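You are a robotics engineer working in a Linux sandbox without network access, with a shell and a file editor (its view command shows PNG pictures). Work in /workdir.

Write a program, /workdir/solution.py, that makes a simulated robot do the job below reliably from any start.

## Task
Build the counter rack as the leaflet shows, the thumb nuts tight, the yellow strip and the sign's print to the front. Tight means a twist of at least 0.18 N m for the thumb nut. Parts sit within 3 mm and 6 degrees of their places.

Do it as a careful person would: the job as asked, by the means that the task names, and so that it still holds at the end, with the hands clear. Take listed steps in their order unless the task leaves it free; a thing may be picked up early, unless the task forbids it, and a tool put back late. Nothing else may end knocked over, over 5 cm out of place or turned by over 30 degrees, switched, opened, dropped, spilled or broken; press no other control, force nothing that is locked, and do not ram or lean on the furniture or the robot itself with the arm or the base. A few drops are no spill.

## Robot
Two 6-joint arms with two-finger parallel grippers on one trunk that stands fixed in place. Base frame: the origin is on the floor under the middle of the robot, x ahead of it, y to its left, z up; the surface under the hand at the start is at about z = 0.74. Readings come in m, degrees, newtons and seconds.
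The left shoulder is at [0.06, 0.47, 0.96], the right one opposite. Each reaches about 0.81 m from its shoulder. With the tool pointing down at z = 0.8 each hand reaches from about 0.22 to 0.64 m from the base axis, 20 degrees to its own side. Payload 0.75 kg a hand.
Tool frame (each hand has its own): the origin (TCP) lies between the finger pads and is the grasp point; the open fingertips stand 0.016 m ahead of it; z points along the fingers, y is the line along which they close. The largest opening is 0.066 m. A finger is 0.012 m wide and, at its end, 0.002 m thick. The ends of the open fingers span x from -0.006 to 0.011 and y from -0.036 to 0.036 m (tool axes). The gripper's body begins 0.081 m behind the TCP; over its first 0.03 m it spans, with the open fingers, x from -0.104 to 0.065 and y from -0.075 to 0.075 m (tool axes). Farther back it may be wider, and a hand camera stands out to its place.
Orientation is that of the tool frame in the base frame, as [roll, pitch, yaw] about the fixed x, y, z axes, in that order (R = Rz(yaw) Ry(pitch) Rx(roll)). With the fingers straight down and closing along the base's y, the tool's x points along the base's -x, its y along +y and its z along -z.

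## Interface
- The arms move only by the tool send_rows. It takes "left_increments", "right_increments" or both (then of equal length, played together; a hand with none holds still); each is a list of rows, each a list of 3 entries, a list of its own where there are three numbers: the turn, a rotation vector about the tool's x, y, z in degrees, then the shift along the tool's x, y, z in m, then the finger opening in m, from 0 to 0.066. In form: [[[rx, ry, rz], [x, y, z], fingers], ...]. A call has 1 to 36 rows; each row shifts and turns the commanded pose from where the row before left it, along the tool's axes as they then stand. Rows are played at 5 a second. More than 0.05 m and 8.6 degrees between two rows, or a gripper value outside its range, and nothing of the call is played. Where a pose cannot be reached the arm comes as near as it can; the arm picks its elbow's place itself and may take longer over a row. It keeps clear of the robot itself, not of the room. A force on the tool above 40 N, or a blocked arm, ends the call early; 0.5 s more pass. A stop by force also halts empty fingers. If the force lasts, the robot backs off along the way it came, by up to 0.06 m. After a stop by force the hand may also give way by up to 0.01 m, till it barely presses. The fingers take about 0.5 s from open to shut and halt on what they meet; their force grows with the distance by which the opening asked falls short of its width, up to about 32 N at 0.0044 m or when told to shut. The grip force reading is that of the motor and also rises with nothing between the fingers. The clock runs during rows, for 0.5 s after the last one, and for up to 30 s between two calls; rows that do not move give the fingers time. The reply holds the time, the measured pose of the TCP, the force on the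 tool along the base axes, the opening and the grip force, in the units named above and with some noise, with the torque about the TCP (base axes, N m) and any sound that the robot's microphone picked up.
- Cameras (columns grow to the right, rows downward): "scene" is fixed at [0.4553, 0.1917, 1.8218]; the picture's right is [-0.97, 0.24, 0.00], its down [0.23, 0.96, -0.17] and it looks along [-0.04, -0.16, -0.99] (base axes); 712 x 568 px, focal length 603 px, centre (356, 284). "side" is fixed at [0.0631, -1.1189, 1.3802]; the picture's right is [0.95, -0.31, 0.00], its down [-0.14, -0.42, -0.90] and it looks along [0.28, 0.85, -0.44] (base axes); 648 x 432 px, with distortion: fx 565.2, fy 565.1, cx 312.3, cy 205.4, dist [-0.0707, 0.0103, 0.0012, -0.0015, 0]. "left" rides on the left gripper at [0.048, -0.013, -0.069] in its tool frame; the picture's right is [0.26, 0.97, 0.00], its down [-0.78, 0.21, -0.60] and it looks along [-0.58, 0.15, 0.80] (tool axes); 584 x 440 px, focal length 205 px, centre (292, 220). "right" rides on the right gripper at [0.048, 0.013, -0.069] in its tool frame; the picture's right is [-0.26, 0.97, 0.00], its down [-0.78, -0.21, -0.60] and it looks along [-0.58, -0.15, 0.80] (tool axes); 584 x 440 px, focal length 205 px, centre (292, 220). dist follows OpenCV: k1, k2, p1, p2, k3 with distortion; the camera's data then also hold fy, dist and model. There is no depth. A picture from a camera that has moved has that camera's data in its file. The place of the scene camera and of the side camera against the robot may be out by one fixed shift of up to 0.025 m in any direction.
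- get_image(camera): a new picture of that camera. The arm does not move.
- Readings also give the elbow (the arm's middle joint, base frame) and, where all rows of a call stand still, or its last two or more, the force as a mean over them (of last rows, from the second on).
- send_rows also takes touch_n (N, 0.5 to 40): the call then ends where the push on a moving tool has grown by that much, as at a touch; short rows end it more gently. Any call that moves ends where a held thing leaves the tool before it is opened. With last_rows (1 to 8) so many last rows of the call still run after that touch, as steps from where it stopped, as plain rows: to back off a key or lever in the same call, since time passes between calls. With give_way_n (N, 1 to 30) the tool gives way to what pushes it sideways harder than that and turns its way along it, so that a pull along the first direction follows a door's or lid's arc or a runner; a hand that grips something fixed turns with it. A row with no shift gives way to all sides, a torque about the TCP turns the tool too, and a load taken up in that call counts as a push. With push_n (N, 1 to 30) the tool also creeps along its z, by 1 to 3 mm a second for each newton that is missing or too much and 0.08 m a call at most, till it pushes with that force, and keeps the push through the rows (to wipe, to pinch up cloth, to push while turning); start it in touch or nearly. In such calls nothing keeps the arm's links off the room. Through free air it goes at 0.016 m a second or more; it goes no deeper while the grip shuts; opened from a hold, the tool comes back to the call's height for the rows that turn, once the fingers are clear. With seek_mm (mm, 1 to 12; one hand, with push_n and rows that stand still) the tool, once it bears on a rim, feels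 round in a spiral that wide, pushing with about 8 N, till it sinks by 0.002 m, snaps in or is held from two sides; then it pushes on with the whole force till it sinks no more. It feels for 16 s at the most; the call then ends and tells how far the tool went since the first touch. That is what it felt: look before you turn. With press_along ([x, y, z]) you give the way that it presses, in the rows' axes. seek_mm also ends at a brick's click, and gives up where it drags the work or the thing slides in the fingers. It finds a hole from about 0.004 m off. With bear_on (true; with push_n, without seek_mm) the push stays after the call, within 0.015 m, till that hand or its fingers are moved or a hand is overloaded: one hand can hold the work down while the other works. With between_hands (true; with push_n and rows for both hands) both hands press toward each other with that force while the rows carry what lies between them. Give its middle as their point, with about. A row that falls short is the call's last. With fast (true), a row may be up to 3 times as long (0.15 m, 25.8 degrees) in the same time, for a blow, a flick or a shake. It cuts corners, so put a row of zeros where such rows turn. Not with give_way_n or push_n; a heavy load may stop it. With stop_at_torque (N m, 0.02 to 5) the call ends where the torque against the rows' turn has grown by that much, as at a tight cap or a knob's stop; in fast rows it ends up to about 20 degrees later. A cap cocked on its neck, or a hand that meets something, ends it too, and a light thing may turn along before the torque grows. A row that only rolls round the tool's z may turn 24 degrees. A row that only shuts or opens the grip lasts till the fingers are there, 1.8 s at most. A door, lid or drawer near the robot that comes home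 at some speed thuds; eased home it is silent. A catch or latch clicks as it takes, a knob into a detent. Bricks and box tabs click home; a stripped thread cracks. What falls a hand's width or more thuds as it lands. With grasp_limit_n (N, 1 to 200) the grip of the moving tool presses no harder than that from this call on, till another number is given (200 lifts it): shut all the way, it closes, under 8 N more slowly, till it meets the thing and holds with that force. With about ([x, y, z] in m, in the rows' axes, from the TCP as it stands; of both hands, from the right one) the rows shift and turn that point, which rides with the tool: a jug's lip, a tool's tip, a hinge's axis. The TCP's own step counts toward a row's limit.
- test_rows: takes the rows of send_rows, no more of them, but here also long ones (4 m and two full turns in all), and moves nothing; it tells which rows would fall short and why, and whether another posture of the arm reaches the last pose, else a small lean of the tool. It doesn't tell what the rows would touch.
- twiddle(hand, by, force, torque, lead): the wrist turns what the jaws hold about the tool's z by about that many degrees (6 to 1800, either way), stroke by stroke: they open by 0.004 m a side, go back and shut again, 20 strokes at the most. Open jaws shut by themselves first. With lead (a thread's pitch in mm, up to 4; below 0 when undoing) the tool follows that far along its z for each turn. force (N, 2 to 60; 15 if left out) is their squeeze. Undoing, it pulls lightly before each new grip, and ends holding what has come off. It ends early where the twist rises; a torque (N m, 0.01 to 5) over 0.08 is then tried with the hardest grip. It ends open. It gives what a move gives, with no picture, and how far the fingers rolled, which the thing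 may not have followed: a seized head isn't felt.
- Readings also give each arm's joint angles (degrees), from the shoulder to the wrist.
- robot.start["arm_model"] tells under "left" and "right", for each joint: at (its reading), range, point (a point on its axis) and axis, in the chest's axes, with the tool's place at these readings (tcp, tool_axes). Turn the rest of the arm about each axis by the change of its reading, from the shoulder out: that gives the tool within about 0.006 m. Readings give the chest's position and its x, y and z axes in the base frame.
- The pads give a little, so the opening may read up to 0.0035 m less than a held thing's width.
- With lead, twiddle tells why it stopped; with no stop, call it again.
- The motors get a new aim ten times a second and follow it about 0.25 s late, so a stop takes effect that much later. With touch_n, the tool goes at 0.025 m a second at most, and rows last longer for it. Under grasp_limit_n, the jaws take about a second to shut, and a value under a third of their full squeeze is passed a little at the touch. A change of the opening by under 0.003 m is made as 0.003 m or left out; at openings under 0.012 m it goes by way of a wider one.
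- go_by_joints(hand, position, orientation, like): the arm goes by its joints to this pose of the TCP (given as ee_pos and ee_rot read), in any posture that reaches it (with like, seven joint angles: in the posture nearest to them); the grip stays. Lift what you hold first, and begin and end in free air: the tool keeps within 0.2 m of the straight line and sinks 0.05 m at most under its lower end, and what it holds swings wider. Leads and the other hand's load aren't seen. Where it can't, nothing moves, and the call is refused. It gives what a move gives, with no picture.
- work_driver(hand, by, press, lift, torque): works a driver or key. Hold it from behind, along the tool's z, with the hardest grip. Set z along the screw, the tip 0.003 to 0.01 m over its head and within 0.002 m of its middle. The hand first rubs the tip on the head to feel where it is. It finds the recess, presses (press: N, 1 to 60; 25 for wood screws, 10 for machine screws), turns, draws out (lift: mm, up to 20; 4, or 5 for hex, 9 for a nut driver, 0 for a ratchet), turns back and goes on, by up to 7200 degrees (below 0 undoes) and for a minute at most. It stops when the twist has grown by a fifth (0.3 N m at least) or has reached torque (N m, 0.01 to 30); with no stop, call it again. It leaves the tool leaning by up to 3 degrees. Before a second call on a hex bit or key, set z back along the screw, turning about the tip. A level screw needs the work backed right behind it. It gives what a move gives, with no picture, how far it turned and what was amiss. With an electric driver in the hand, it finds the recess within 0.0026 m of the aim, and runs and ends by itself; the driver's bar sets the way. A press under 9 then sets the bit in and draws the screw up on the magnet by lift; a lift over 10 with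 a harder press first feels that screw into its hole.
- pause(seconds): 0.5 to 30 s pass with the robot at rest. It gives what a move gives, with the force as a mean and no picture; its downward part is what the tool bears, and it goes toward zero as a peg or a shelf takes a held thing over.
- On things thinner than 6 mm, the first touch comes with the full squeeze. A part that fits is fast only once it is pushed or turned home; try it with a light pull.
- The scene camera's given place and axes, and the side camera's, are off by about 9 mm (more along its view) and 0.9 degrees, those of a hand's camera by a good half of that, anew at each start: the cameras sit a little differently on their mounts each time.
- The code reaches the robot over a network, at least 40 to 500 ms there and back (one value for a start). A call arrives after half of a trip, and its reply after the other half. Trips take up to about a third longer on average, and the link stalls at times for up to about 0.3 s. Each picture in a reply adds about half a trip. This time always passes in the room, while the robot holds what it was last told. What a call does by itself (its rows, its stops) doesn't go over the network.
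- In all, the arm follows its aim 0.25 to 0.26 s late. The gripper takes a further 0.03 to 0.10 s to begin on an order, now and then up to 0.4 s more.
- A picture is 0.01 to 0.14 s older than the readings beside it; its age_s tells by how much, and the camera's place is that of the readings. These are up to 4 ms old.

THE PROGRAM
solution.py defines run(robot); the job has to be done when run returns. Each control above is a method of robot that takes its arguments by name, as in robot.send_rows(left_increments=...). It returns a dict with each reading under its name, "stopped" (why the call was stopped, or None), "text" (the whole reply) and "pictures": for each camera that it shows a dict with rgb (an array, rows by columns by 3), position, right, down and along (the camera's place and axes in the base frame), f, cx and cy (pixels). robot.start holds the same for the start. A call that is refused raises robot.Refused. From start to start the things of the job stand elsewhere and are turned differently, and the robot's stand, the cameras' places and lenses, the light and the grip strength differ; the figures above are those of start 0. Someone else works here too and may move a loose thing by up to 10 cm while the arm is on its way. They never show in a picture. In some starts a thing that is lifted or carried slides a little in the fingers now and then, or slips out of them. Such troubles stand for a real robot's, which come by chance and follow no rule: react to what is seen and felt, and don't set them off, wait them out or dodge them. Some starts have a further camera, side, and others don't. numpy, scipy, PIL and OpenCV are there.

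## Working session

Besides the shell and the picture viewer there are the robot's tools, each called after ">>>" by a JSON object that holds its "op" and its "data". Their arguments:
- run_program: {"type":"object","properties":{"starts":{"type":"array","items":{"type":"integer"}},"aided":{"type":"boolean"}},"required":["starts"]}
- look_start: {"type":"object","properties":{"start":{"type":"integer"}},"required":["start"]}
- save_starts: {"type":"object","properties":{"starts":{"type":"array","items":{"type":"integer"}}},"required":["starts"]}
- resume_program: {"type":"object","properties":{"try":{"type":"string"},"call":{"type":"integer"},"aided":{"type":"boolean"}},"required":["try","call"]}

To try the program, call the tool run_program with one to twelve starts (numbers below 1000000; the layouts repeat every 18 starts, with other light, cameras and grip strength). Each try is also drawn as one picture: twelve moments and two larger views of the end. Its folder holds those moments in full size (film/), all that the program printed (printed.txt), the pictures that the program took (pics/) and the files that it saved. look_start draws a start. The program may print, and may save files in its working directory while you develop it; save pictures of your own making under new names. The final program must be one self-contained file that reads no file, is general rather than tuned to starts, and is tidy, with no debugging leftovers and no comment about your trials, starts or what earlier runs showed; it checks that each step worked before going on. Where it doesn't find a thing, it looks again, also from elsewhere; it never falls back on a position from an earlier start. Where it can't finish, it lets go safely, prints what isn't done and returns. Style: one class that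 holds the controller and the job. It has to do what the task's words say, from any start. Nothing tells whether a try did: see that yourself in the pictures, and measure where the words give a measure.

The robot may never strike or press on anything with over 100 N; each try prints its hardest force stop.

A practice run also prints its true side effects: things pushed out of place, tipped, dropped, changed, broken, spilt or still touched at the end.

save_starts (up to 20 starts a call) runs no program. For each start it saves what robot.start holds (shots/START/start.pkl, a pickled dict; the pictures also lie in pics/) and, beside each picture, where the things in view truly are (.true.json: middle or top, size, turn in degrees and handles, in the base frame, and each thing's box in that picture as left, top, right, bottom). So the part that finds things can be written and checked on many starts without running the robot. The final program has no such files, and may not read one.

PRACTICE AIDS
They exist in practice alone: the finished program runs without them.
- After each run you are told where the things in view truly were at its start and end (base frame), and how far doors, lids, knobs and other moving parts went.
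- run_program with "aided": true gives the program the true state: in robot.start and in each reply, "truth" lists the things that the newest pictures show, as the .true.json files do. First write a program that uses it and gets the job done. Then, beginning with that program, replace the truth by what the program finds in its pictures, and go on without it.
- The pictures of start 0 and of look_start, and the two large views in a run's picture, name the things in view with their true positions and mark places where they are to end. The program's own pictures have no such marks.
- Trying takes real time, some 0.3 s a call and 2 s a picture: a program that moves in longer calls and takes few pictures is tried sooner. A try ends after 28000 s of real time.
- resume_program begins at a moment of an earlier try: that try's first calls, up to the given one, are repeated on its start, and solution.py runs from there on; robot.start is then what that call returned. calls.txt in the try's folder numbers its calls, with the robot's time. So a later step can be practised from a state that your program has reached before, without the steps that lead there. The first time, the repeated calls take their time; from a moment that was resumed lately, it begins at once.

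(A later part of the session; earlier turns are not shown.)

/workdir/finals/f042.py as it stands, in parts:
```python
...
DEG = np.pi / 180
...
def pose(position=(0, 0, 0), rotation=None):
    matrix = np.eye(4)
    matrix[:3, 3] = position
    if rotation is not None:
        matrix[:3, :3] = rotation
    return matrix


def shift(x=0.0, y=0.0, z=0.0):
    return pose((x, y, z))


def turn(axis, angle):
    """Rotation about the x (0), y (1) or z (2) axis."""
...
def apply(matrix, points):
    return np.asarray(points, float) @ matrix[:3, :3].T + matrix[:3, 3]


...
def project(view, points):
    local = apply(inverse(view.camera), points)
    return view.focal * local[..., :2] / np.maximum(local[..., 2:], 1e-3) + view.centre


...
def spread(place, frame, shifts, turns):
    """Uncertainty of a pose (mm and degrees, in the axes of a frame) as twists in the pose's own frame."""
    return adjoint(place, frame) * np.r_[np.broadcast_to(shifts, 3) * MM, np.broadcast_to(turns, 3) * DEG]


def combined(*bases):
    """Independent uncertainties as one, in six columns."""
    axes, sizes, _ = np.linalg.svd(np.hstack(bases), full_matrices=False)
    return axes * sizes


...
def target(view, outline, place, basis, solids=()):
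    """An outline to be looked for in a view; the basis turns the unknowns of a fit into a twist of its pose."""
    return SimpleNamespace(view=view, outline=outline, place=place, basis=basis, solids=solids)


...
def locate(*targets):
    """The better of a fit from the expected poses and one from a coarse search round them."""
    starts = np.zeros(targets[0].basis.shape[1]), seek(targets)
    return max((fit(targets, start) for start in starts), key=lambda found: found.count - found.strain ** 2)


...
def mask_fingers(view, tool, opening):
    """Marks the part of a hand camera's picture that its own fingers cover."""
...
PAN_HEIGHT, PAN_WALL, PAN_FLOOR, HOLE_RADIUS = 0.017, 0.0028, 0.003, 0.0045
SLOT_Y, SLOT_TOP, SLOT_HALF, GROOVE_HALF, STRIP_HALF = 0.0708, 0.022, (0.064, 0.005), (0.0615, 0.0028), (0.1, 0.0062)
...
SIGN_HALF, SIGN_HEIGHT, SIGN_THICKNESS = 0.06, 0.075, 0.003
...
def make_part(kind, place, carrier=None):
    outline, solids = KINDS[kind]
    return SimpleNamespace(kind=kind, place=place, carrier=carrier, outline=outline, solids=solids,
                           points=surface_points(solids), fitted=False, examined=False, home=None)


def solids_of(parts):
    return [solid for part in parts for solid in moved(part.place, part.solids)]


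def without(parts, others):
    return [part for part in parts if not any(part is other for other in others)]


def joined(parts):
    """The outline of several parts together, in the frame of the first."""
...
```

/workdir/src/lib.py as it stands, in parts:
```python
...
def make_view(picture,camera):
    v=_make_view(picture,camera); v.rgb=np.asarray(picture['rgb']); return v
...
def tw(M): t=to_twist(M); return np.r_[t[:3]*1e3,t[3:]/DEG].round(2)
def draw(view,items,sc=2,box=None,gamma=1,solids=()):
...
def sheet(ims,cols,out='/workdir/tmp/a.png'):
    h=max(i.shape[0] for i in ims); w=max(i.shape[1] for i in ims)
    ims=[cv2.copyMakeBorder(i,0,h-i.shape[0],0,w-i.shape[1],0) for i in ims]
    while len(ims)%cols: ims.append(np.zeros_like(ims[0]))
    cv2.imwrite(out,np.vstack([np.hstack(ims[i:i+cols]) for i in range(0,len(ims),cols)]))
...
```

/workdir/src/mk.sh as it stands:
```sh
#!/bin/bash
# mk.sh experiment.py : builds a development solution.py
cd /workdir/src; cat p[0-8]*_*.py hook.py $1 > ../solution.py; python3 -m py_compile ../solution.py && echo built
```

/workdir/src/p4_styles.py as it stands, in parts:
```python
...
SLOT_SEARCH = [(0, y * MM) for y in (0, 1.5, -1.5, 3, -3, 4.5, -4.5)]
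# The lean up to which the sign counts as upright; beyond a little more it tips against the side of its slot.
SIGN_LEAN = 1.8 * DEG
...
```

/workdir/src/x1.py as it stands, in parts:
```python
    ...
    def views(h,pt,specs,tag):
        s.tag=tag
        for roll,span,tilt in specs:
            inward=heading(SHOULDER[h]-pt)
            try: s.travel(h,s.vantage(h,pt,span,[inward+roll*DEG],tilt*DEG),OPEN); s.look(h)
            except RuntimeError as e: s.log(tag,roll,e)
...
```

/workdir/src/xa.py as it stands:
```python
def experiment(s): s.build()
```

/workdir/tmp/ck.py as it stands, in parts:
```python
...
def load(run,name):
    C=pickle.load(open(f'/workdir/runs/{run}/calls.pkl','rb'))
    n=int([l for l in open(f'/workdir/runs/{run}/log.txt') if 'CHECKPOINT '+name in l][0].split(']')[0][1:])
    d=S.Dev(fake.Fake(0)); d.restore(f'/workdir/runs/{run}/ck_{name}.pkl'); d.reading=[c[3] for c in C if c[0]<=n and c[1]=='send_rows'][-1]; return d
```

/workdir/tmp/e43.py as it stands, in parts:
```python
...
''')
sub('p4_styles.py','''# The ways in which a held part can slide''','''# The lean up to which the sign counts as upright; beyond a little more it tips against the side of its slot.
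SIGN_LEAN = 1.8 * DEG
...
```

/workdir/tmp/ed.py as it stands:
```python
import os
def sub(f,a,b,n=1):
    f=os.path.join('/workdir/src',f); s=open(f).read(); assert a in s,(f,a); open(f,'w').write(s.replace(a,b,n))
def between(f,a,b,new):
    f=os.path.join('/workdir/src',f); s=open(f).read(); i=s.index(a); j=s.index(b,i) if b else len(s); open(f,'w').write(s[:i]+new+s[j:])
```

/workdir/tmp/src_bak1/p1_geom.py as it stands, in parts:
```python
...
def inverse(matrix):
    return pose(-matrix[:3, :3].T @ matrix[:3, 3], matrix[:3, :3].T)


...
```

```bash
cd /workdir; cat src/lib.py | head -50; cat tmp/tr.py | head -30; ls runs/043_start42/pics | head -40 | tr '\n' ' '; sed -n 150,262p src/p2_vision.py; sed -n 214,226p src/p3_parts.py
```

```text
import glob,pickle,json,time,sys
for _f in sorted(glob.glob('/workdir/src/p[0-4]*_*.py')): exec(open(_f).read())
np.set_printoptions(precision=4, suppress=True, linewidth=170)
_make_view=make_view
def make_view(picture,camera):
    v=_make_view(picture,camera); v.rgb=np.asarray(picture['rgb']); return v
def read_pose(r,h): return pose(r[h+'_ee_pos'],Rotation.from_euler('xyz',r[h+'_ee_rot'],degrees=True).as_matrix())
def tw(M): t=to_twist(M); return np.r_[t[:3]*1e3,t[3:]/DEG].round(2)
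def draw(view,items,sc=2,box=None,gamma=1,solids=()):
    im=(255*(view.rgb[...,::-1]/255.)**gamma).astype(np.uint8)
    im=cv2.resize(im,None,fx=sc,fy=sc,interpolation=cv2.INTER_CUBIC)
    for k,(outline,place) in enumerate(items):
        s,px,n=edges_in(view,outline,place,solids); ok=in_sight(view,px)
        col=[(0,255,0),(255,0,255),(0,255,255),(255,255,0)][k%4]
        for u in px[ok]: cv2.circle(im,tuple((((u+.5)*sc-.5)*16).round().astype(int)),14,col,-1,cv2.LINE_AA,4)
    if box is not None: im=im[max(0,int(box[1]*sc)):int(box[3]*sc),max(0,int(box[0]*sc)):int(box[2]*sc)]
    return im
import os
if os.path.exists('/workdir/tmp/a.png'): os.remove('/workdir/tmp/a.png')
def sheet(ims,cols,out='/workdir/tmp/a.png'):
    h=max(i.shape[0] for i in ims); w=max(i.shape[1] for i in ims)
    ims=[cv2.copyMakeBorder(i,0,h-i.shape[0],0,w-i.shape[1],0) for i in ims]
    while len(ims)%cols: ims.append(np.zeros_like(ims[0]))
    cv2.imwrite(out,np.vstack([np.hstack(ims[i:i+cols]) for i in range(0,len(ims),cols)]))
def shape_fit(obs,make,par,free,widths=(4,3,3,2,2,1.5,1.5,1.5),prior=0.004):
    """obs: list of dict(view,key,extra); poses: shared by key -> (place,basis). make(par,extra)->outline"""
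    obs,poses=obs; par=dict(par); keys=list(poses); st={k:np.zeros(poses[k][1].shape[1]) for k in keys}
    off={};n=len(free)
    for k in keys: off[k]=n; n+=len(st[k])
    p0=dict(par)
    for w in widths:
        H=np.eye(n); g=np.zeros(n); H[:len(free),:len(free)]/=prior**2; g[:len(free)]=[(p0[f]-par[f])/prior**2 for f in free]
        for k in keys: g[off[k]:off[k]+len(st[k])]=-st[k]
        stats=[]
        for o in obs:
            v=o['view']; place,B=poses[o['key']]; cur=place@from_twist(B@st[o['key']]); eye=apply(inverse(cur),v.camera[:3,3])
            S,vis=make(par,o.get('extra'),eye)
            s,px,nn=edges_in(v,lambda e:S,cur); ok=in_sight(v,px)&vis
            if not ok.any(): stats.append((0,0)); continue
            d,stg=find_edges(v,px[ok],nn[ok],s[ok,9:],w); J=[]
            f=lambda M,S_:((project(v,apply(M,S_[ok,:3]))-px[ok])*nn[ok]).sum(1)
            for fr in free:
                p2=dict(par); p2[fr]+=1e-6; J.append(f(cur,make(p2,o.get('extra'),eye)[0])/1e-6)
            for c in B.T: J.append(f(cur@from_twist(c*1e-4),S)/1e-4)
            J=np.array(J).T; ns=max(.35,w/4); W=np.clip(stg/.06,0,1)**2/(ns*(1+(d/ns)**2))**2
            ix=np.r_[np.arange(len(free)),off[o['key']]+np.arange(B.shape[1])].astype(int)
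            H[np.ix_(ix,ix)]+=J.T@(J*W[:,None]); g[ix]+=J.T@(W*d); stats.append((int(ok.sum()),int(((abs(d)<.8)&(stg>.025)).sum())))
        x=np.linalg.solve(H,g)
        for i,fr in enumerate(free): par[fr]+=x[i]
        for k in keys: st[k]+=x[off[k]:off[k]+len(st[k])]
# tr.py RUN hand name a b : readings and the truth of one kind of thing
import sys,pickle,numpy as np
run,hand,name,a,b=sys.argv[1:6]; C=pickle.load(open(f'/workdir/runs/{run}/calls.pkl','rb'))
for n,call,kw,r in C:
    if int(a)<=n<=int(b):
        T=[(t['centre'],t['yaw'],t['tilt']) for t in r.get('truth') or [] if name in t['name']]
        if call=='get_image': print(n,'img',kw['camera'],T)
        elif hand+'_increments' in kw: print(n,len(kw[hand+'_increments']),r[hand+'_ee_pos'],r[hand+'_ee_rot'],'F',r[hand+'_wrist_force'],r[hand+'_opening'],r[hand+'_gripper_force'],(r.get('stopped') or '')[28:60],r.get('heard') or '')
702_right.json 702_right.png 703_left.json 703_left.png 711_left.json 711_left.png 719_left.json 719_left.png 726_left.json 726_left.png 732_left.json 732_left.png 738_left.json 738_left.png 745_left.json 745_left.png 754_left.json 754_left.png 762_left.json 762_left.png 769_left.json 769_left.png 778_left.json 778_left.png 785_left.json 785_left.png     offsets = steps[2:-2][best[1]] + np.clip(0.25 * (before[best] - after[best]) / curve, -0.5, 0.5)
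    return offsets, np.where(score[best] > 0, peak[best], 0)


def adjoint(place, frame):
    """Converts twists of a frame into twists of a pose that moves with it."""
    relative = inverse(place) @ frame
    rotation, offset = relative[:3, :3], relative[:3, 3]
    return np.block([[rotation, np.cross(offset, rotation.T).T], [np.zeros((3, 3)), rotation]])


def spread(place, frame, shifts, turns):
    """Uncertainty of a pose (mm and degrees, in the axes of a frame) as twists in the pose's own frame."""
    return adjoint(place, frame) * np.r_[np.broadcast_to(shifts, 3) * MM, np.broadcast_to(turns, 3) * DEG]


def combined(*bases):
    """Independent uncertainties as one, in six columns."""
    axes, sizes, _ = np.linalg.svd(np.hstack(bases), full_matrices=False)
    return axes * sizes


def slope(view, scale):
    if scale not in view.slopes:
        smooth = cv2.GaussianBlur(view.tone, (0, 0), scale)
        change = np.stack([cv2.Sobel(smooth, -1, 1, 0), cv2.Sobel(smooth, -1, 0, 1)], 2) * (0.3 * scale)
        change[~view.free] = change[[0, -1]] = change[:, [0, -1]] = 0
        view.slopes[scale] = change
    return view.slopes[scale]


def target(view, outline, place, basis, solids=()):
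    """An outline to be looked for in a view; the basis turns the unknowns of a fit into a twist of its pose."""
    return SimpleNamespace(view=view, outline=outline, place=place, basis=basis, solids=solids)


def seek(targets, scales=(4, 3, 2, 1.5, 1), tries=1000):
    """Coarse alignment of outlines: a random search that narrows in on the strongest edges."""
    rng = np.random.default_rng(0)
    size = targets[0].basis.shape[1]
    best, middle, cover = np.zeros(size), np.zeros(size), np.eye(size)
    for scale in scales:
        draws = rng.multivariate_normal(middle, cover, tries)
        draws[0] = best
        score = -0.25 * (draws ** 2).sum(1)
        for item in targets:
            view, twists = item.view, draws @ item.basis.T
            rotations = Rotation.from_rotvec(twists[:, 3:]).as_matrix().transpose(0, 2, 1)
            guess = item.place @ from_twist(twists[0])
            samples, pixels, normals = edges_in(view, item.outline, guess, item.solids)
            near = np.flatnonzero((np.abs(pixels - view.centre) < view.centre + 20).all(1))
            near = near[::1 + len(near) // 300]
            points = apply(inverse(guess), samples[near, :3]) @ rotations + twists[:, None, :3]
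            cells = np.clip(project(view, apply(item.place, points)) + 0.5, 0, np.array(view.free.shape[::-1]) - 1)
            change = slope(view, scale)[cells[..., 1].astype(int), cells[..., 0].astype(int)]
            across = np.einsum("knac,na->knc", change, normals[near])
            score += np.tanh(response(across, samples[near, 9:]) / 0.2).sum(1)
        elite = draws[np.argsort(-score)[:tries // 40]]
        best, middle, cover = elite[0], elite.mean(0), 1.5 * np.cov(elite.T) + 1e-3 * np.eye(size)
    return best


def match_edges(item, state, width):
    """Matches an outline with the edges near it.

    Gives its pose, what the edges tell about a twist of that pose (an information matrix and a pull),
    how many samples are visible and how many of them have found their edge.
    """
    view, place = item.view, item.place @ from_twist(item.basis @ state)
    match = SimpleNamespace(place=place, information=np.zeros((6, 6)), pull=np.zeros(6), visible=0, count=0)
    samples, pixels, normals = edges_in(view, item.outline, place, item.solids)
    seen = in_sight(view, pixels)
    if seen.any():
        samples, pixels, normals = samples[seen], pixels[seen], normals[seen]
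        offsets, strength = find_edges(view, pixels, normals, samples[:, 9:], width)
        local = apply(inverse(place), samples[:, :3])
        rates = np.array([((project(view, apply(place @ from_twist(step), local)) - pixels) * normals).sum(1)
                          for step in np.eye(6) * 1e-6]).T / 1e-6
        grain = np.hypot(0.32, 0.25 * MM * view.focal / norm(samples[:, :3] - view.camera[:3, 3]))
        noise = np.maximum(grain, width / 4)
        length = np.minimum(norm(project(view, samples[:, :3] + 2 * MM * samples[:, 3:6]) - pixels) / 1.5, 1)
        weight = length * np.clip(strength / 0.06, 0, 1) ** 2 / (noise * (1 + (offsets / noise) ** 2)) ** 2
        swell = rates.T @ weight / (weight.sum() + 1 / EDGE_BIAS ** 2)
        match.information = rates.T @ (rates * weight[:, None]) - np.outer(swell, rates.T @ weight)
        match.pull = rates.T @ (weight * offsets) - swell * (weight @ offsets)
        match.visible, match.count = len(samples), int(((np.abs(offsets) < 2.2 * grain) & (strength > 0.025)).sum())
    return match


def fit(targets, start, widths=(4, 3, 2, 2, 1.5, 1.5)):
    """Fine alignment of outlines with the edges in their views.

    The pose, the information and the doubt that remains are those of the first outline.
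    """
    state = start.copy()
    for width in widths:
        matches = [match_edges(item, state, width) for item in targets]
        sureness, pull = np.eye(len(state)), -state
        for item, match in zip(targets, matches):
            sureness += item.basis.T @ match.information @ item.basis
            pull += item.basis.T @ match.pull
        state += np.linalg.solve(sureness, pull)
    first, (sizes, axes) = targets[0], np.linalg.eigh(sureness)
    count, visible = sum(match.count for match in matches), max(sum(match.visible for match in matches), 1)
    return SimpleNamespace(place=first.place @ from_twist(first.basis @ state), information=matches[0].information,
                           doubt=first.basis @ axes * 2 / np.sqrt(np.maximum(sizes, 1) + 3), state=state,
                           strain=norm(state), count=count, share=count / visible, merit=count ** 2 / visible)


def locate(*targets):
    """The better of a fit from the expected poses and one from a coarse search round them."""
    starts = np.zeros(targets[0].basis.shape[1]), seek(targets)
    return max((fit(targets, start) for start in starts), key=lambda found: found.count - found.strain ** 2)
    return np.vstack(edges)


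def sign_outline(eye):
    upright = shift(z=SIGN_HEIGHT / 2) @ turn(0, np.pi / 2)
    local, half = apply(inverse(upright), eye), SIGN_THICKNESS / 2
    faces = [rectangle((0, 0, z), SIGN_HALF, SIGN_HEIGHT / 2, YELLOW, 3 * MM) for z in (-half, half)]
    edges = [silhouette(*faces, local, (-half, half))]
    if local[2] < -half:
        faces[0][:, 9:] = np.where(facing(faces[0], local)[:, None], -YELLOW, ANY)
        edges = [faces[0], faces[1][facing(faces[1], local)]]
    if local[2] > 0.25 * norm(local):
        edges.append(rectangle((0, -0.0045, half), 0.036, 0.0115, RED, 3 * MM))
```

```bash
cd /workdir; cmp solution.py finals/f042.py && echo "solution.py = f042"; sed -n 214,232p src/p3_parts.py; grep -n "def mask_fingers" -A14 src/p*.py | head -30; python3 - <<'E'
import pickle
V=pickle.load(open('runs/043_start42/views.pkl','rb')); print([(v['n'],v['hand']) for v in V]); print(V[0].keys())
E
ls runs/043_start42/*.jpg 2>/dev/null | head; ls runs/039_start77/pics/*.png runs/04[01]*/pics/*.png | sed 's|runs/||' | tr '\n' ' '
```

```text
solution.py = f042
    return np.vstack(edges)


def sign_outline(eye):
    upright = shift(z=SIGN_HEIGHT / 2) @ turn(0, np.pi / 2)
    local, half = apply(inverse(upright), eye), SIGN_THICKNESS / 2
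    faces = [rectangle((0, 0, z), SIGN_HALF, SIGN_HEIGHT / 2, YELLOW, 3 * MM) for z in (-half, half)]
    edges = [silhouette(*faces, local, (-half, half))]
    if local[2] < -half:
        faces[0][:, 9:] = np.where(facing(faces[0], local)[:, None], -YELLOW, ANY)
        edges = [faces[0], faces[1][facing(faces[1], local)]]
    if local[2] > 0.25 * norm(local):
        edges.append(rectangle((0, -0.0045, half), 0.036, 0.0115, RED, 3 * MM))
    return placed(upright, np.vstack(edges))


def board_outline(half_x, half_y, eye):
    return silhouette(*(rectangle((0, 0, z), half_x, half_y, -BRIGHT) for z in (0, BOARD)), eye, (0, BOARD))

src/p3_parts.py:12:def mask_fingers(view, tool, opening):
src/p3_parts.py-13-    """Marks the part of a hand camera's picture that its own fingers cover."""
src/p3_parts.py-14-    covered = np.zeros(view.free.shape, np.uint8)
src/p3_parts.py-15-    for side in (1, -1):
src/p3_parts.py-16-        corners = np.array([(-23.3, 6.1, -45), (-1.5, 0, 16), (8.2, 0, 16), (8.2, 2.4, 16), (18.4, 24.7, -35),
src/p3_parts.py-17-                            (26, 4, -45), (26, 40, -45)]) * [1, side, 1] * MM + [0, side * opening / 2, 0]
src/p3_parts.py-18-        low, tip, inner, outer, high, near, far = project(view, apply(tool, corners))
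src/p3_parts.py-19-        down, out = 1500 * unit(low - tip), 1500 * unit(high - outer)
src/p3_parts.py-20-        for polygon in ([low + down, tip, inner, outer, high + out, high + out + down],
src/p3_parts.py-21-                        [near, near + 1500 * unit(far - near), near + down]):
src/p3_parts.py-22-            cv2.fillPoly(covered, [np.round(polygon).astype(np.int32)], 1)
src/p3_parts.py-23-    view.free = cv2.dilate(covered, np.ones((7, 7), np.uint8)) == 0
src/p3_parts.py-24-
src/p3_parts.py-25-
src/p3_parts.py-26-def grid(*axes):
[(1, 'left'), (9, 'left'), (17, 'left'), (24, 'left'), (30, 'left'), (36, 'left'), (43, 'left'), (51, 'left'), (59, 'left'), (66, 'left'), (75, 'left'), (82, 'left')]
dict_keys(['n', 'hand', 'camera', 'tool', 'joints', 'opening', 'focal', 'centre', 'doubt', 'parts', 'hold', 'tools', 'truth'])
039_start77/pics/706_right.png 039_start77/pics/707_left.png 039_start77/pics/713_right.png 039_start77/pics/715_right.png 039_start77/pics/717_left.png 039_start77/pics/722_right.png 039_start77/pics/724_right.png 039_start77/pics/727_left.png 039_start77/pics/733_right.png 039_start77/pics/735_right.png 039_start77/pics/737_left.png 039_start77/pics/742_right.png 039_start77/pics/744_right.png 039_start77/pics/746_left.png 039_start77/pics/751_right.png 039_start77/pics/753_right.png 039_start77/pics/755_left.png 039_start77/pics/761_right.png 039_start77/pics/763_right.png 039_start77/pics/765_left.png 039_start77/pics/771_right.png 039_start77/pics/773_right.png 039_start77/pics/775_left.png 039_start77/pics/779_right.png 039_start77/pics/781_right.png 039_start77/pics/783_left.png 039_start77/pics/790_right.png 039_start77/pics/792_right.png 039_start77/pics/794_left.png 039_start77/pics/799_right.png 039_start77/pics/801_right.png 039_start77/pics/803_left.png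 039_start77/pics/808_right.png 039_start77/pics/810_right.png 039_start77/pics/812_left.png 039_start77/pics/817_right.png 039_start77/pics/819_right.png 039_start77/pics/821_left.png 039_start77/pics/827_right.png 039_start77/pics/829_right.png 039_start77/pics/831_left.png 040_start71/pics/850_right.png 040_start71/pics/851_left.png 040_start71/pics/857_left.png 040_start71/pics/863_left.png 041_start42/pics/701_right.png 041_start42/pics/702_left.png 041_start42/pics/711_left.png 
```

```bash
cd /workdir; cat > tmp/sl.py <<'E'
exec(open('/workdir/src/lib.py').read())
from PIL import Image
CASES=[]
for run in ('043_start42','039_start77','040_start71','041_start42'):
    V=[v for v in pickle.load(open(f'/workdir/runs/{run}/views.pkl','rb')) if v['hand']=='left']
    F=sorted(glob.glob(f'/workdir/runs/{run}/pics/*_left.png')); assert len(F)==len(V),(run,len(F),len(V))
    for v,f in zip(V,F):
        pic=dict(json.load(open(f[:-3]+'json'))); pic['rgb']=np.array(Image.open(f).convert('RGB'))
        view=make_view(pic,v['camera']); mask_fingers(view,v['tool'],v['opening'])
        P=[make_part(k,p) for k,p in v['parts']]; pan=[p for p in P if p.kind=='pan'][0]; nuts=[p for p in P if p.kind=='nut']; sign=[p for p in P if p.kind=='sign'][0]
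        rack=[pan]+nuts; g=pan.place
        fd=locate(target(view,joined(rack),g,combined(spread(g,pose(g[:3,3]),(3,3,1.5),(.2,.2,1)),spread(g,view.camera,1.5,.3)),solids_of(without(P,rack))))
        ch=fd.place@inverse(g)
        for p in P: p.place=ch@p.place
        T={t['name']:t for t in v['truth']}; B=T['top pan']; S=T['price sign']
        M=shift(*B['centre'][:2],0)@turn(2,B['yaw']*DEG); ty=apply(inverse(M),S['centre'])[1]*1e3-70.8
        CASES.append(SimpleNamespace(name=run[:3]+':%d'%v['n'],view=view,seat=pan.place@shift(0,SLOT_Y,PAN_FLOOR),solids=solids_of(without(P,[sign])),ty=ty,tilt=S['tilt']))
def top(c,f): return apply(inverse(c.seat)@f.place,(0,0,SIGN_HEIGHT))[1]*1e3
ims=[]
for c in CASES:
    t=target(c.view,sign_outline,c.seat,spread(c.seat,c.seat,(2,.7,.5),(3,.5,.5)),c.solids); f=locate(t)
    # three guesses: upright, tipped either way
    G=[locate(target(c.view,sign_outline,g,spread(g,g,(2,.7,.5),(.7,.5,.5)),c.solids)) for g in (c.seat@turn(0,a*DEG) for a in (0,4.5,-4.5))]
    b=max(G,key=lambda q:q.merit)
    print('%-8s true mid %5.1f tilt %d | lean %5.1f top %5.1f n %3d sh %.2f | eye y %5.1f | best lean %5.1f top %5.1f'%(c.name,c.ty,c.tilt,tw(inverse(c.seat)@f.place)[3],top(c,f),f.count,f.share,apply(inverse(c.seat),c.view.camera[:3,3])[1]*1e3,tw(inverse(c.seat)@b.place)[3],top(c,b)),[round(q.merit) for q in G])
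    if c.name in('043:43','043:66','043:1','043:36','041:1'):
        u=project(c.view,apply(c.seat,(0,0,.06))); ims.append(draw(c.view,[(sign_outline,f.place)],3,(u[0]-45,0,u[0]+45,270),.7,c.solids))
sheet(ims,5)
E
python3 tmp/sl.py
```

```text
043:1    true mid   1.3 tilt 5 | lean  -3.8 top   4.8 n  33 sh 0.69 | eye y  -2.1 | best lean  -2.0 top   3.8 [27, 5, 24]
043:9    true mid   0.3 tilt 0 | lean   1.1 top  -1.4 n  85 sh 0.89 | eye y  -0.3 | best lean   1.7 top  -1.6 [59, 76, 40]
043:17   true mid  -2.7 tilt 5 | lean   5.2 top  -6.3 n  91 sh 0.83 | eye y  -1.6 | best lean   5.0 top  -6.3 [49, 75, 0]
043:24   true mid  -2.7 tilt 5 | lean   5.2 top  -6.2 n  92 sh 0.84 | eye y   0.1 | best lean   5.1 top  -6.2 [34, 74, 0]
043:30   true mid  -2.7 tilt 5 | lean   5.3 top  -6.5 n  86 sh 0.77 | eye y   0.7 | best lean   5.1 top  -6.4 [7, 53, 0]
043:36   true mid   1.3 tilt 0 | lean   0.9 top  -0.4 n  81 sh 0.75 | eye y   1.6 | best lean   1.9 top  -0.8 [59, 98, 59]
043:43   true mid   2.3 tilt 5 | lean  -1.2 top   1.9 n  48 sh 0.81 | eye y  -1.0 | best lean  -0.9 top   1.9 [43, 16, 34]
043:51   true mid  -1.7 tilt 3 | lean   3.5 top  -4.2 n  96 sh 0.86 | eye y   0.7 | best lean   3.7 top  -4.3 [50, 82, 0]
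043:59   true mid   0.3 tilt 0 | lean   1.3 top  -1.5 n  76 sh 0.82 | eye y  -0.4 | best lean   2.2 top  -1.9 [59, 82, 0]
043:66   true mid   2.3 tilt 3 | lean  -0.8 top   1.5 n  39 sh 0.67 | eye y   1.6 | best lean  -2.6 top   2.6 [38, 1, 43]
043:75   true mid  -2.7 tilt 5 | lean   5.7 top  -7.1 n  79 sh 0.69 | eye y  -3.1 | best lean   5.4 top  -7.2 [7, 70, 0]
043:82   true mid   0.3 tilt 0 | lean   1.3 top  -0.9 n  83 sh 0.81 | eye y   1.5 | best lean   2.0 top  -1.3 [59, 91, 57]
039:1    true mid  -3.6 tilt 5 | lean   5.1 top  -6.9 n  99 sh 0.85 | eye y   6.6 | best lean   5.0 top  -6.8 [14, 101, 0]
039:11   true mid   0.4 tilt 0 | lean   0.2 top   0.2 n 102 sh 0.94 | eye y   8.1 | best lean   0.2 top   0.1 [97, 60, 54]
039:20   true mid  -2.6 tilt 4 | lean   4.5 top  -6.4 n  94 sh 0.82 | eye y  10.4 | best lean   4.5 top  -6.4 [74, 95, 9]
039:30   true mid  -0.6 tilt 0 | lean   0.3 top  -0.1 n 105 sh 0.92 | eye y   6.9 | best lean   0.2 top  -0.0 [98, 60, 52]
039:39   true mid  -0.7 tilt 0 | lean   0.3 top  -0.5 n 102 sh 0.91 | eye y   4.8 | best lean   0.2 top  -0.4 [91, 48, 53]
039:48   true mid  -0.7 tilt 0 | lean   0.3 top  -0.7 n 108 sh 0.94 | eye y   7.0 | best lean   0.3 top  -0.7 [100, 56, 63]
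039:58   true mid   1.3 tilt 3 | lean  -3.2 top   4.0 n  62 sh 0.82 | eye y   5.0 | best lean  -3.6 top   4.1 [34, 3, 59]
039:68   true mid  -0.7 tilt 0 | lean   0.3 top  -0.1 n 100 sh 0.88 | eye y   7.9 | best lean   0.3 top  -0.0 [92, 65, 58]
039:76   true mid  -2.6 tilt 4 | lean   4.5 top  -6.2 n  96 sh 0.83 | eye y   8.6 | best lean   4.5 top  -6.3 [68, 86, 7]
039:86   true mid  -0.6 tilt 0 | lean   0.3 top  -0.5 n 104 sh 0.93 | eye y   7.3 | best lean   0.3 top  -0.5 [95, 50, 61]
039:95   true mid   1.3 tilt 4 | lean  -2.6 top   3.9 n  68 sh 0.92 | eye y   2.9 | best lean  -3.4 top   4.0 [31, 2, 52]
039:104  true mid  -0.7 tilt 0 | lean   0.3 top  -0.3 n 106 sh 0.91 | eye y   6.8 | best lean   0.3 top  -0.3 [101, 61, 56]
039:113  true mid   1.3 tilt 4 | lean  -3.4 top   4.8 n  64 sh 0.86 | eye y   6.1 | best lean  -3.8 top   4.9 [25, 3, 59]
039:123  true mid  -0.7 tilt 0 | lean   0.3 top  -0.7 n 105 sh 0.93 | eye y   7.8 | best lean   0.2 top  -0.7 [98, 47, 0]
040:1    true mid   1.2 tilt 3 | lean  -4.0 top   5.0 n  39 sh 0.93 | eye y  -5.4 | best lean  -4.2 top   5.1 [23, 7, 34]
040:7    true mid  -1.8 tilt 3 | lean   2.8 top  -3.2 n  53 sh 0.62 | eye y  -5.5 | best lean   3.6 top  -4.0 [21, 51, 0]
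040:13   true mid   0.2 tilt 0 | lean  -0.9 top   1.2 n  31 sh 0.69 | eye y  -6.0 | best lean  -0.6 top   1.2 [23, 0, 22]
041:1    true mid   1.3 tilt 5 | lean  -2.4 top   3.2 n  33 sh 0.67 | eye y  -3.7 | best lean  -1.6 top   3.0 [24, 6, 18]
041:10   true mid   0.3 tilt 0 | lean   1.4 top  -2.2 n  86 sh 0.93 | eye y  -1.5 | best lean   1.1 top  -1.9 [79, 70, 0]
```

View /workdir/tmp/a.png

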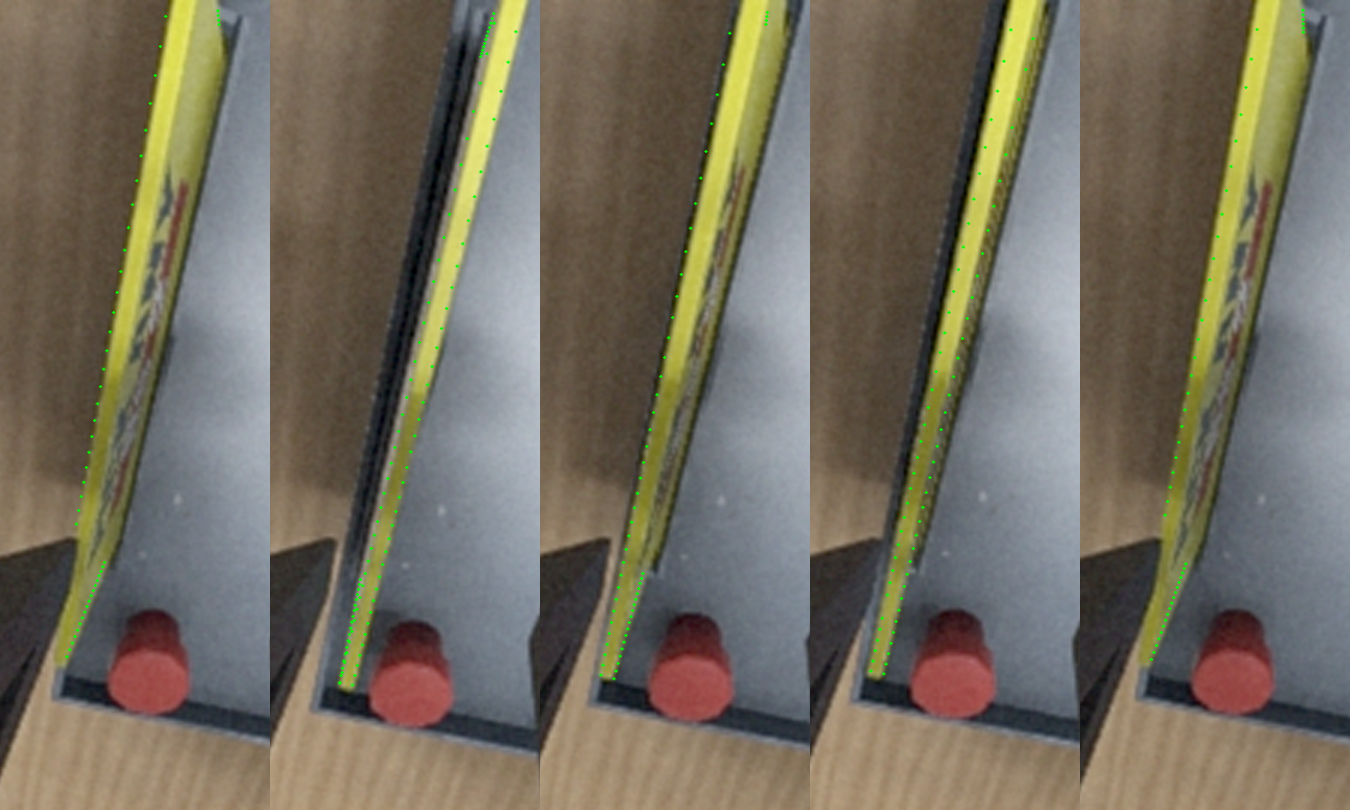

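```bash
cd /workdir/tmp; python3 - <<'E'
exec(open('ed.py').read())
sub('p4_styles.py','''# The lean up to which the sign counts as upright; beyond a little more it tips against the side of its slot.''','''# The lean up to which the sign counts as upright in its slot.''')
E
cd ..; bash src/mk.sh xa.py; (cd tmp/fk; timeout 100 python3 dry.py 8 2>&1 | tail -3); cat src/p[0-9]*_*.py > solution.py; python3 -m py_compile solution.py && cp solution.py finals/f044.py; diff finals/f042.py solution.py; echo "long lines: $(awk 'length>120' solution.py | wc -l)"; grep -n -i "truth\|pickle\|open(\|start [0-9]\|trial\|debug" solution.py; grep -c "^class " solution.py; head -22 solution.py; tail -5 solution.py
```

```text
built
== layout 8
The rack is built.
calls 560 t 1257 cpu 27
949a950,951
> # The lean up to which the sign counts as upright in its slot.
> SIGN_LEAN = 1.8 * DEG
2016,2017c2018,2021
<     def stands_upright(self, view):
<         """Whether the sign is seen to stand upright in its slot, in a view along its top edge."""
---
>     def sign_lean(self, hand, rack):
>         """How far the sign leans to the front in its slot, as the hand above it sees along its top edge."""
>         view = self.look(hand)
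>         self.sight(rack, view, 3, 1)
2020,2021c2024,2025
<                               self.others(view.hand, [self.sign])))
<         return found.share > 0.5 and tilt_of(inverse(seat) @ found.place) < 1.8 * DEG
---
>                               self.others(hand, [self.sign])))
>         return to_twist(inverse(seat) @ found.place)[3]
2024,2025c2028,2032
<         """Stands the sign in its slot. If it tips as it is let go, nearly shut fingers nudge it upright."""
<         rack = [self.pan] + self.of_kind("nut")
---
>         """Stands the sign in its slot. If it tips as it is let go, nearly shut fingers nudge it upright.
> 
>         After a nudge that leaves it leaning, the next one is made a little farther to the other side.
>         """
>         rack, aside = [self.pan] + self.of_kind("nut"), 0
2027,2032c2034,2038
<         for _ in range(4):
<             view = self.look(hand)
<             self.sight(rack, view, 3, 1)
<             if self.stands_upright(view):
<                 return
<             self.close_in(hand, self.sign, self.sign.place @ inverse(self.arms[hand].hold))
---
>         lean = self.sign_lean(hand, rack)
>         for _ in range(5):
>             if abs(lean) < SIGN_LEAN:
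>                 break
>             self.close_in(hand, self.sign, self.sign.place @ shift(y=aside) @ inverse(self.arms[hand].hold))
2036c2042,2045
<         print("the sign: it stands in its slot, but may lean there")
---
>             lean = self.sign_lean(hand, rack)
>             aside += np.copysign(MM, lean)
>         if abs(lean) >= SIGN_LEAN:
>             print("the sign: it leans in its slot by %.0f degrees" % abs(lean / DEG))
long lines: 0
1
"""Builds the counter rack: guard, posts, top pan, thumb nuts and sign, in the leaflet's order.

Poses are 4x4 matrices, lengths metres and angles radians. A part's own frame has x along its
length, y towards its rear and z up, with the origin in the middle of its underside.
"""
from functools import partial
from itertools import dropwhile, product, takewhile
from types import SimpleNamespace

import cv2
import numpy as np
from numpy.linalg import inv as inverse
from scipy.optimize import least_squares
from scipy.spatial.transform import Rotation

MM = 1e-3
DEG = np.pi / 180
UP = np.array([0.0, 0.0, 1.0])
TABLE = 0.74

# The arms.
HANDS = ("left", "right")
        print("Not done: " + ", ".join(name for name, _ in undone) if undone else "The rack is built.")


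def run(robot):
    RackBuilder(robot).build()
```

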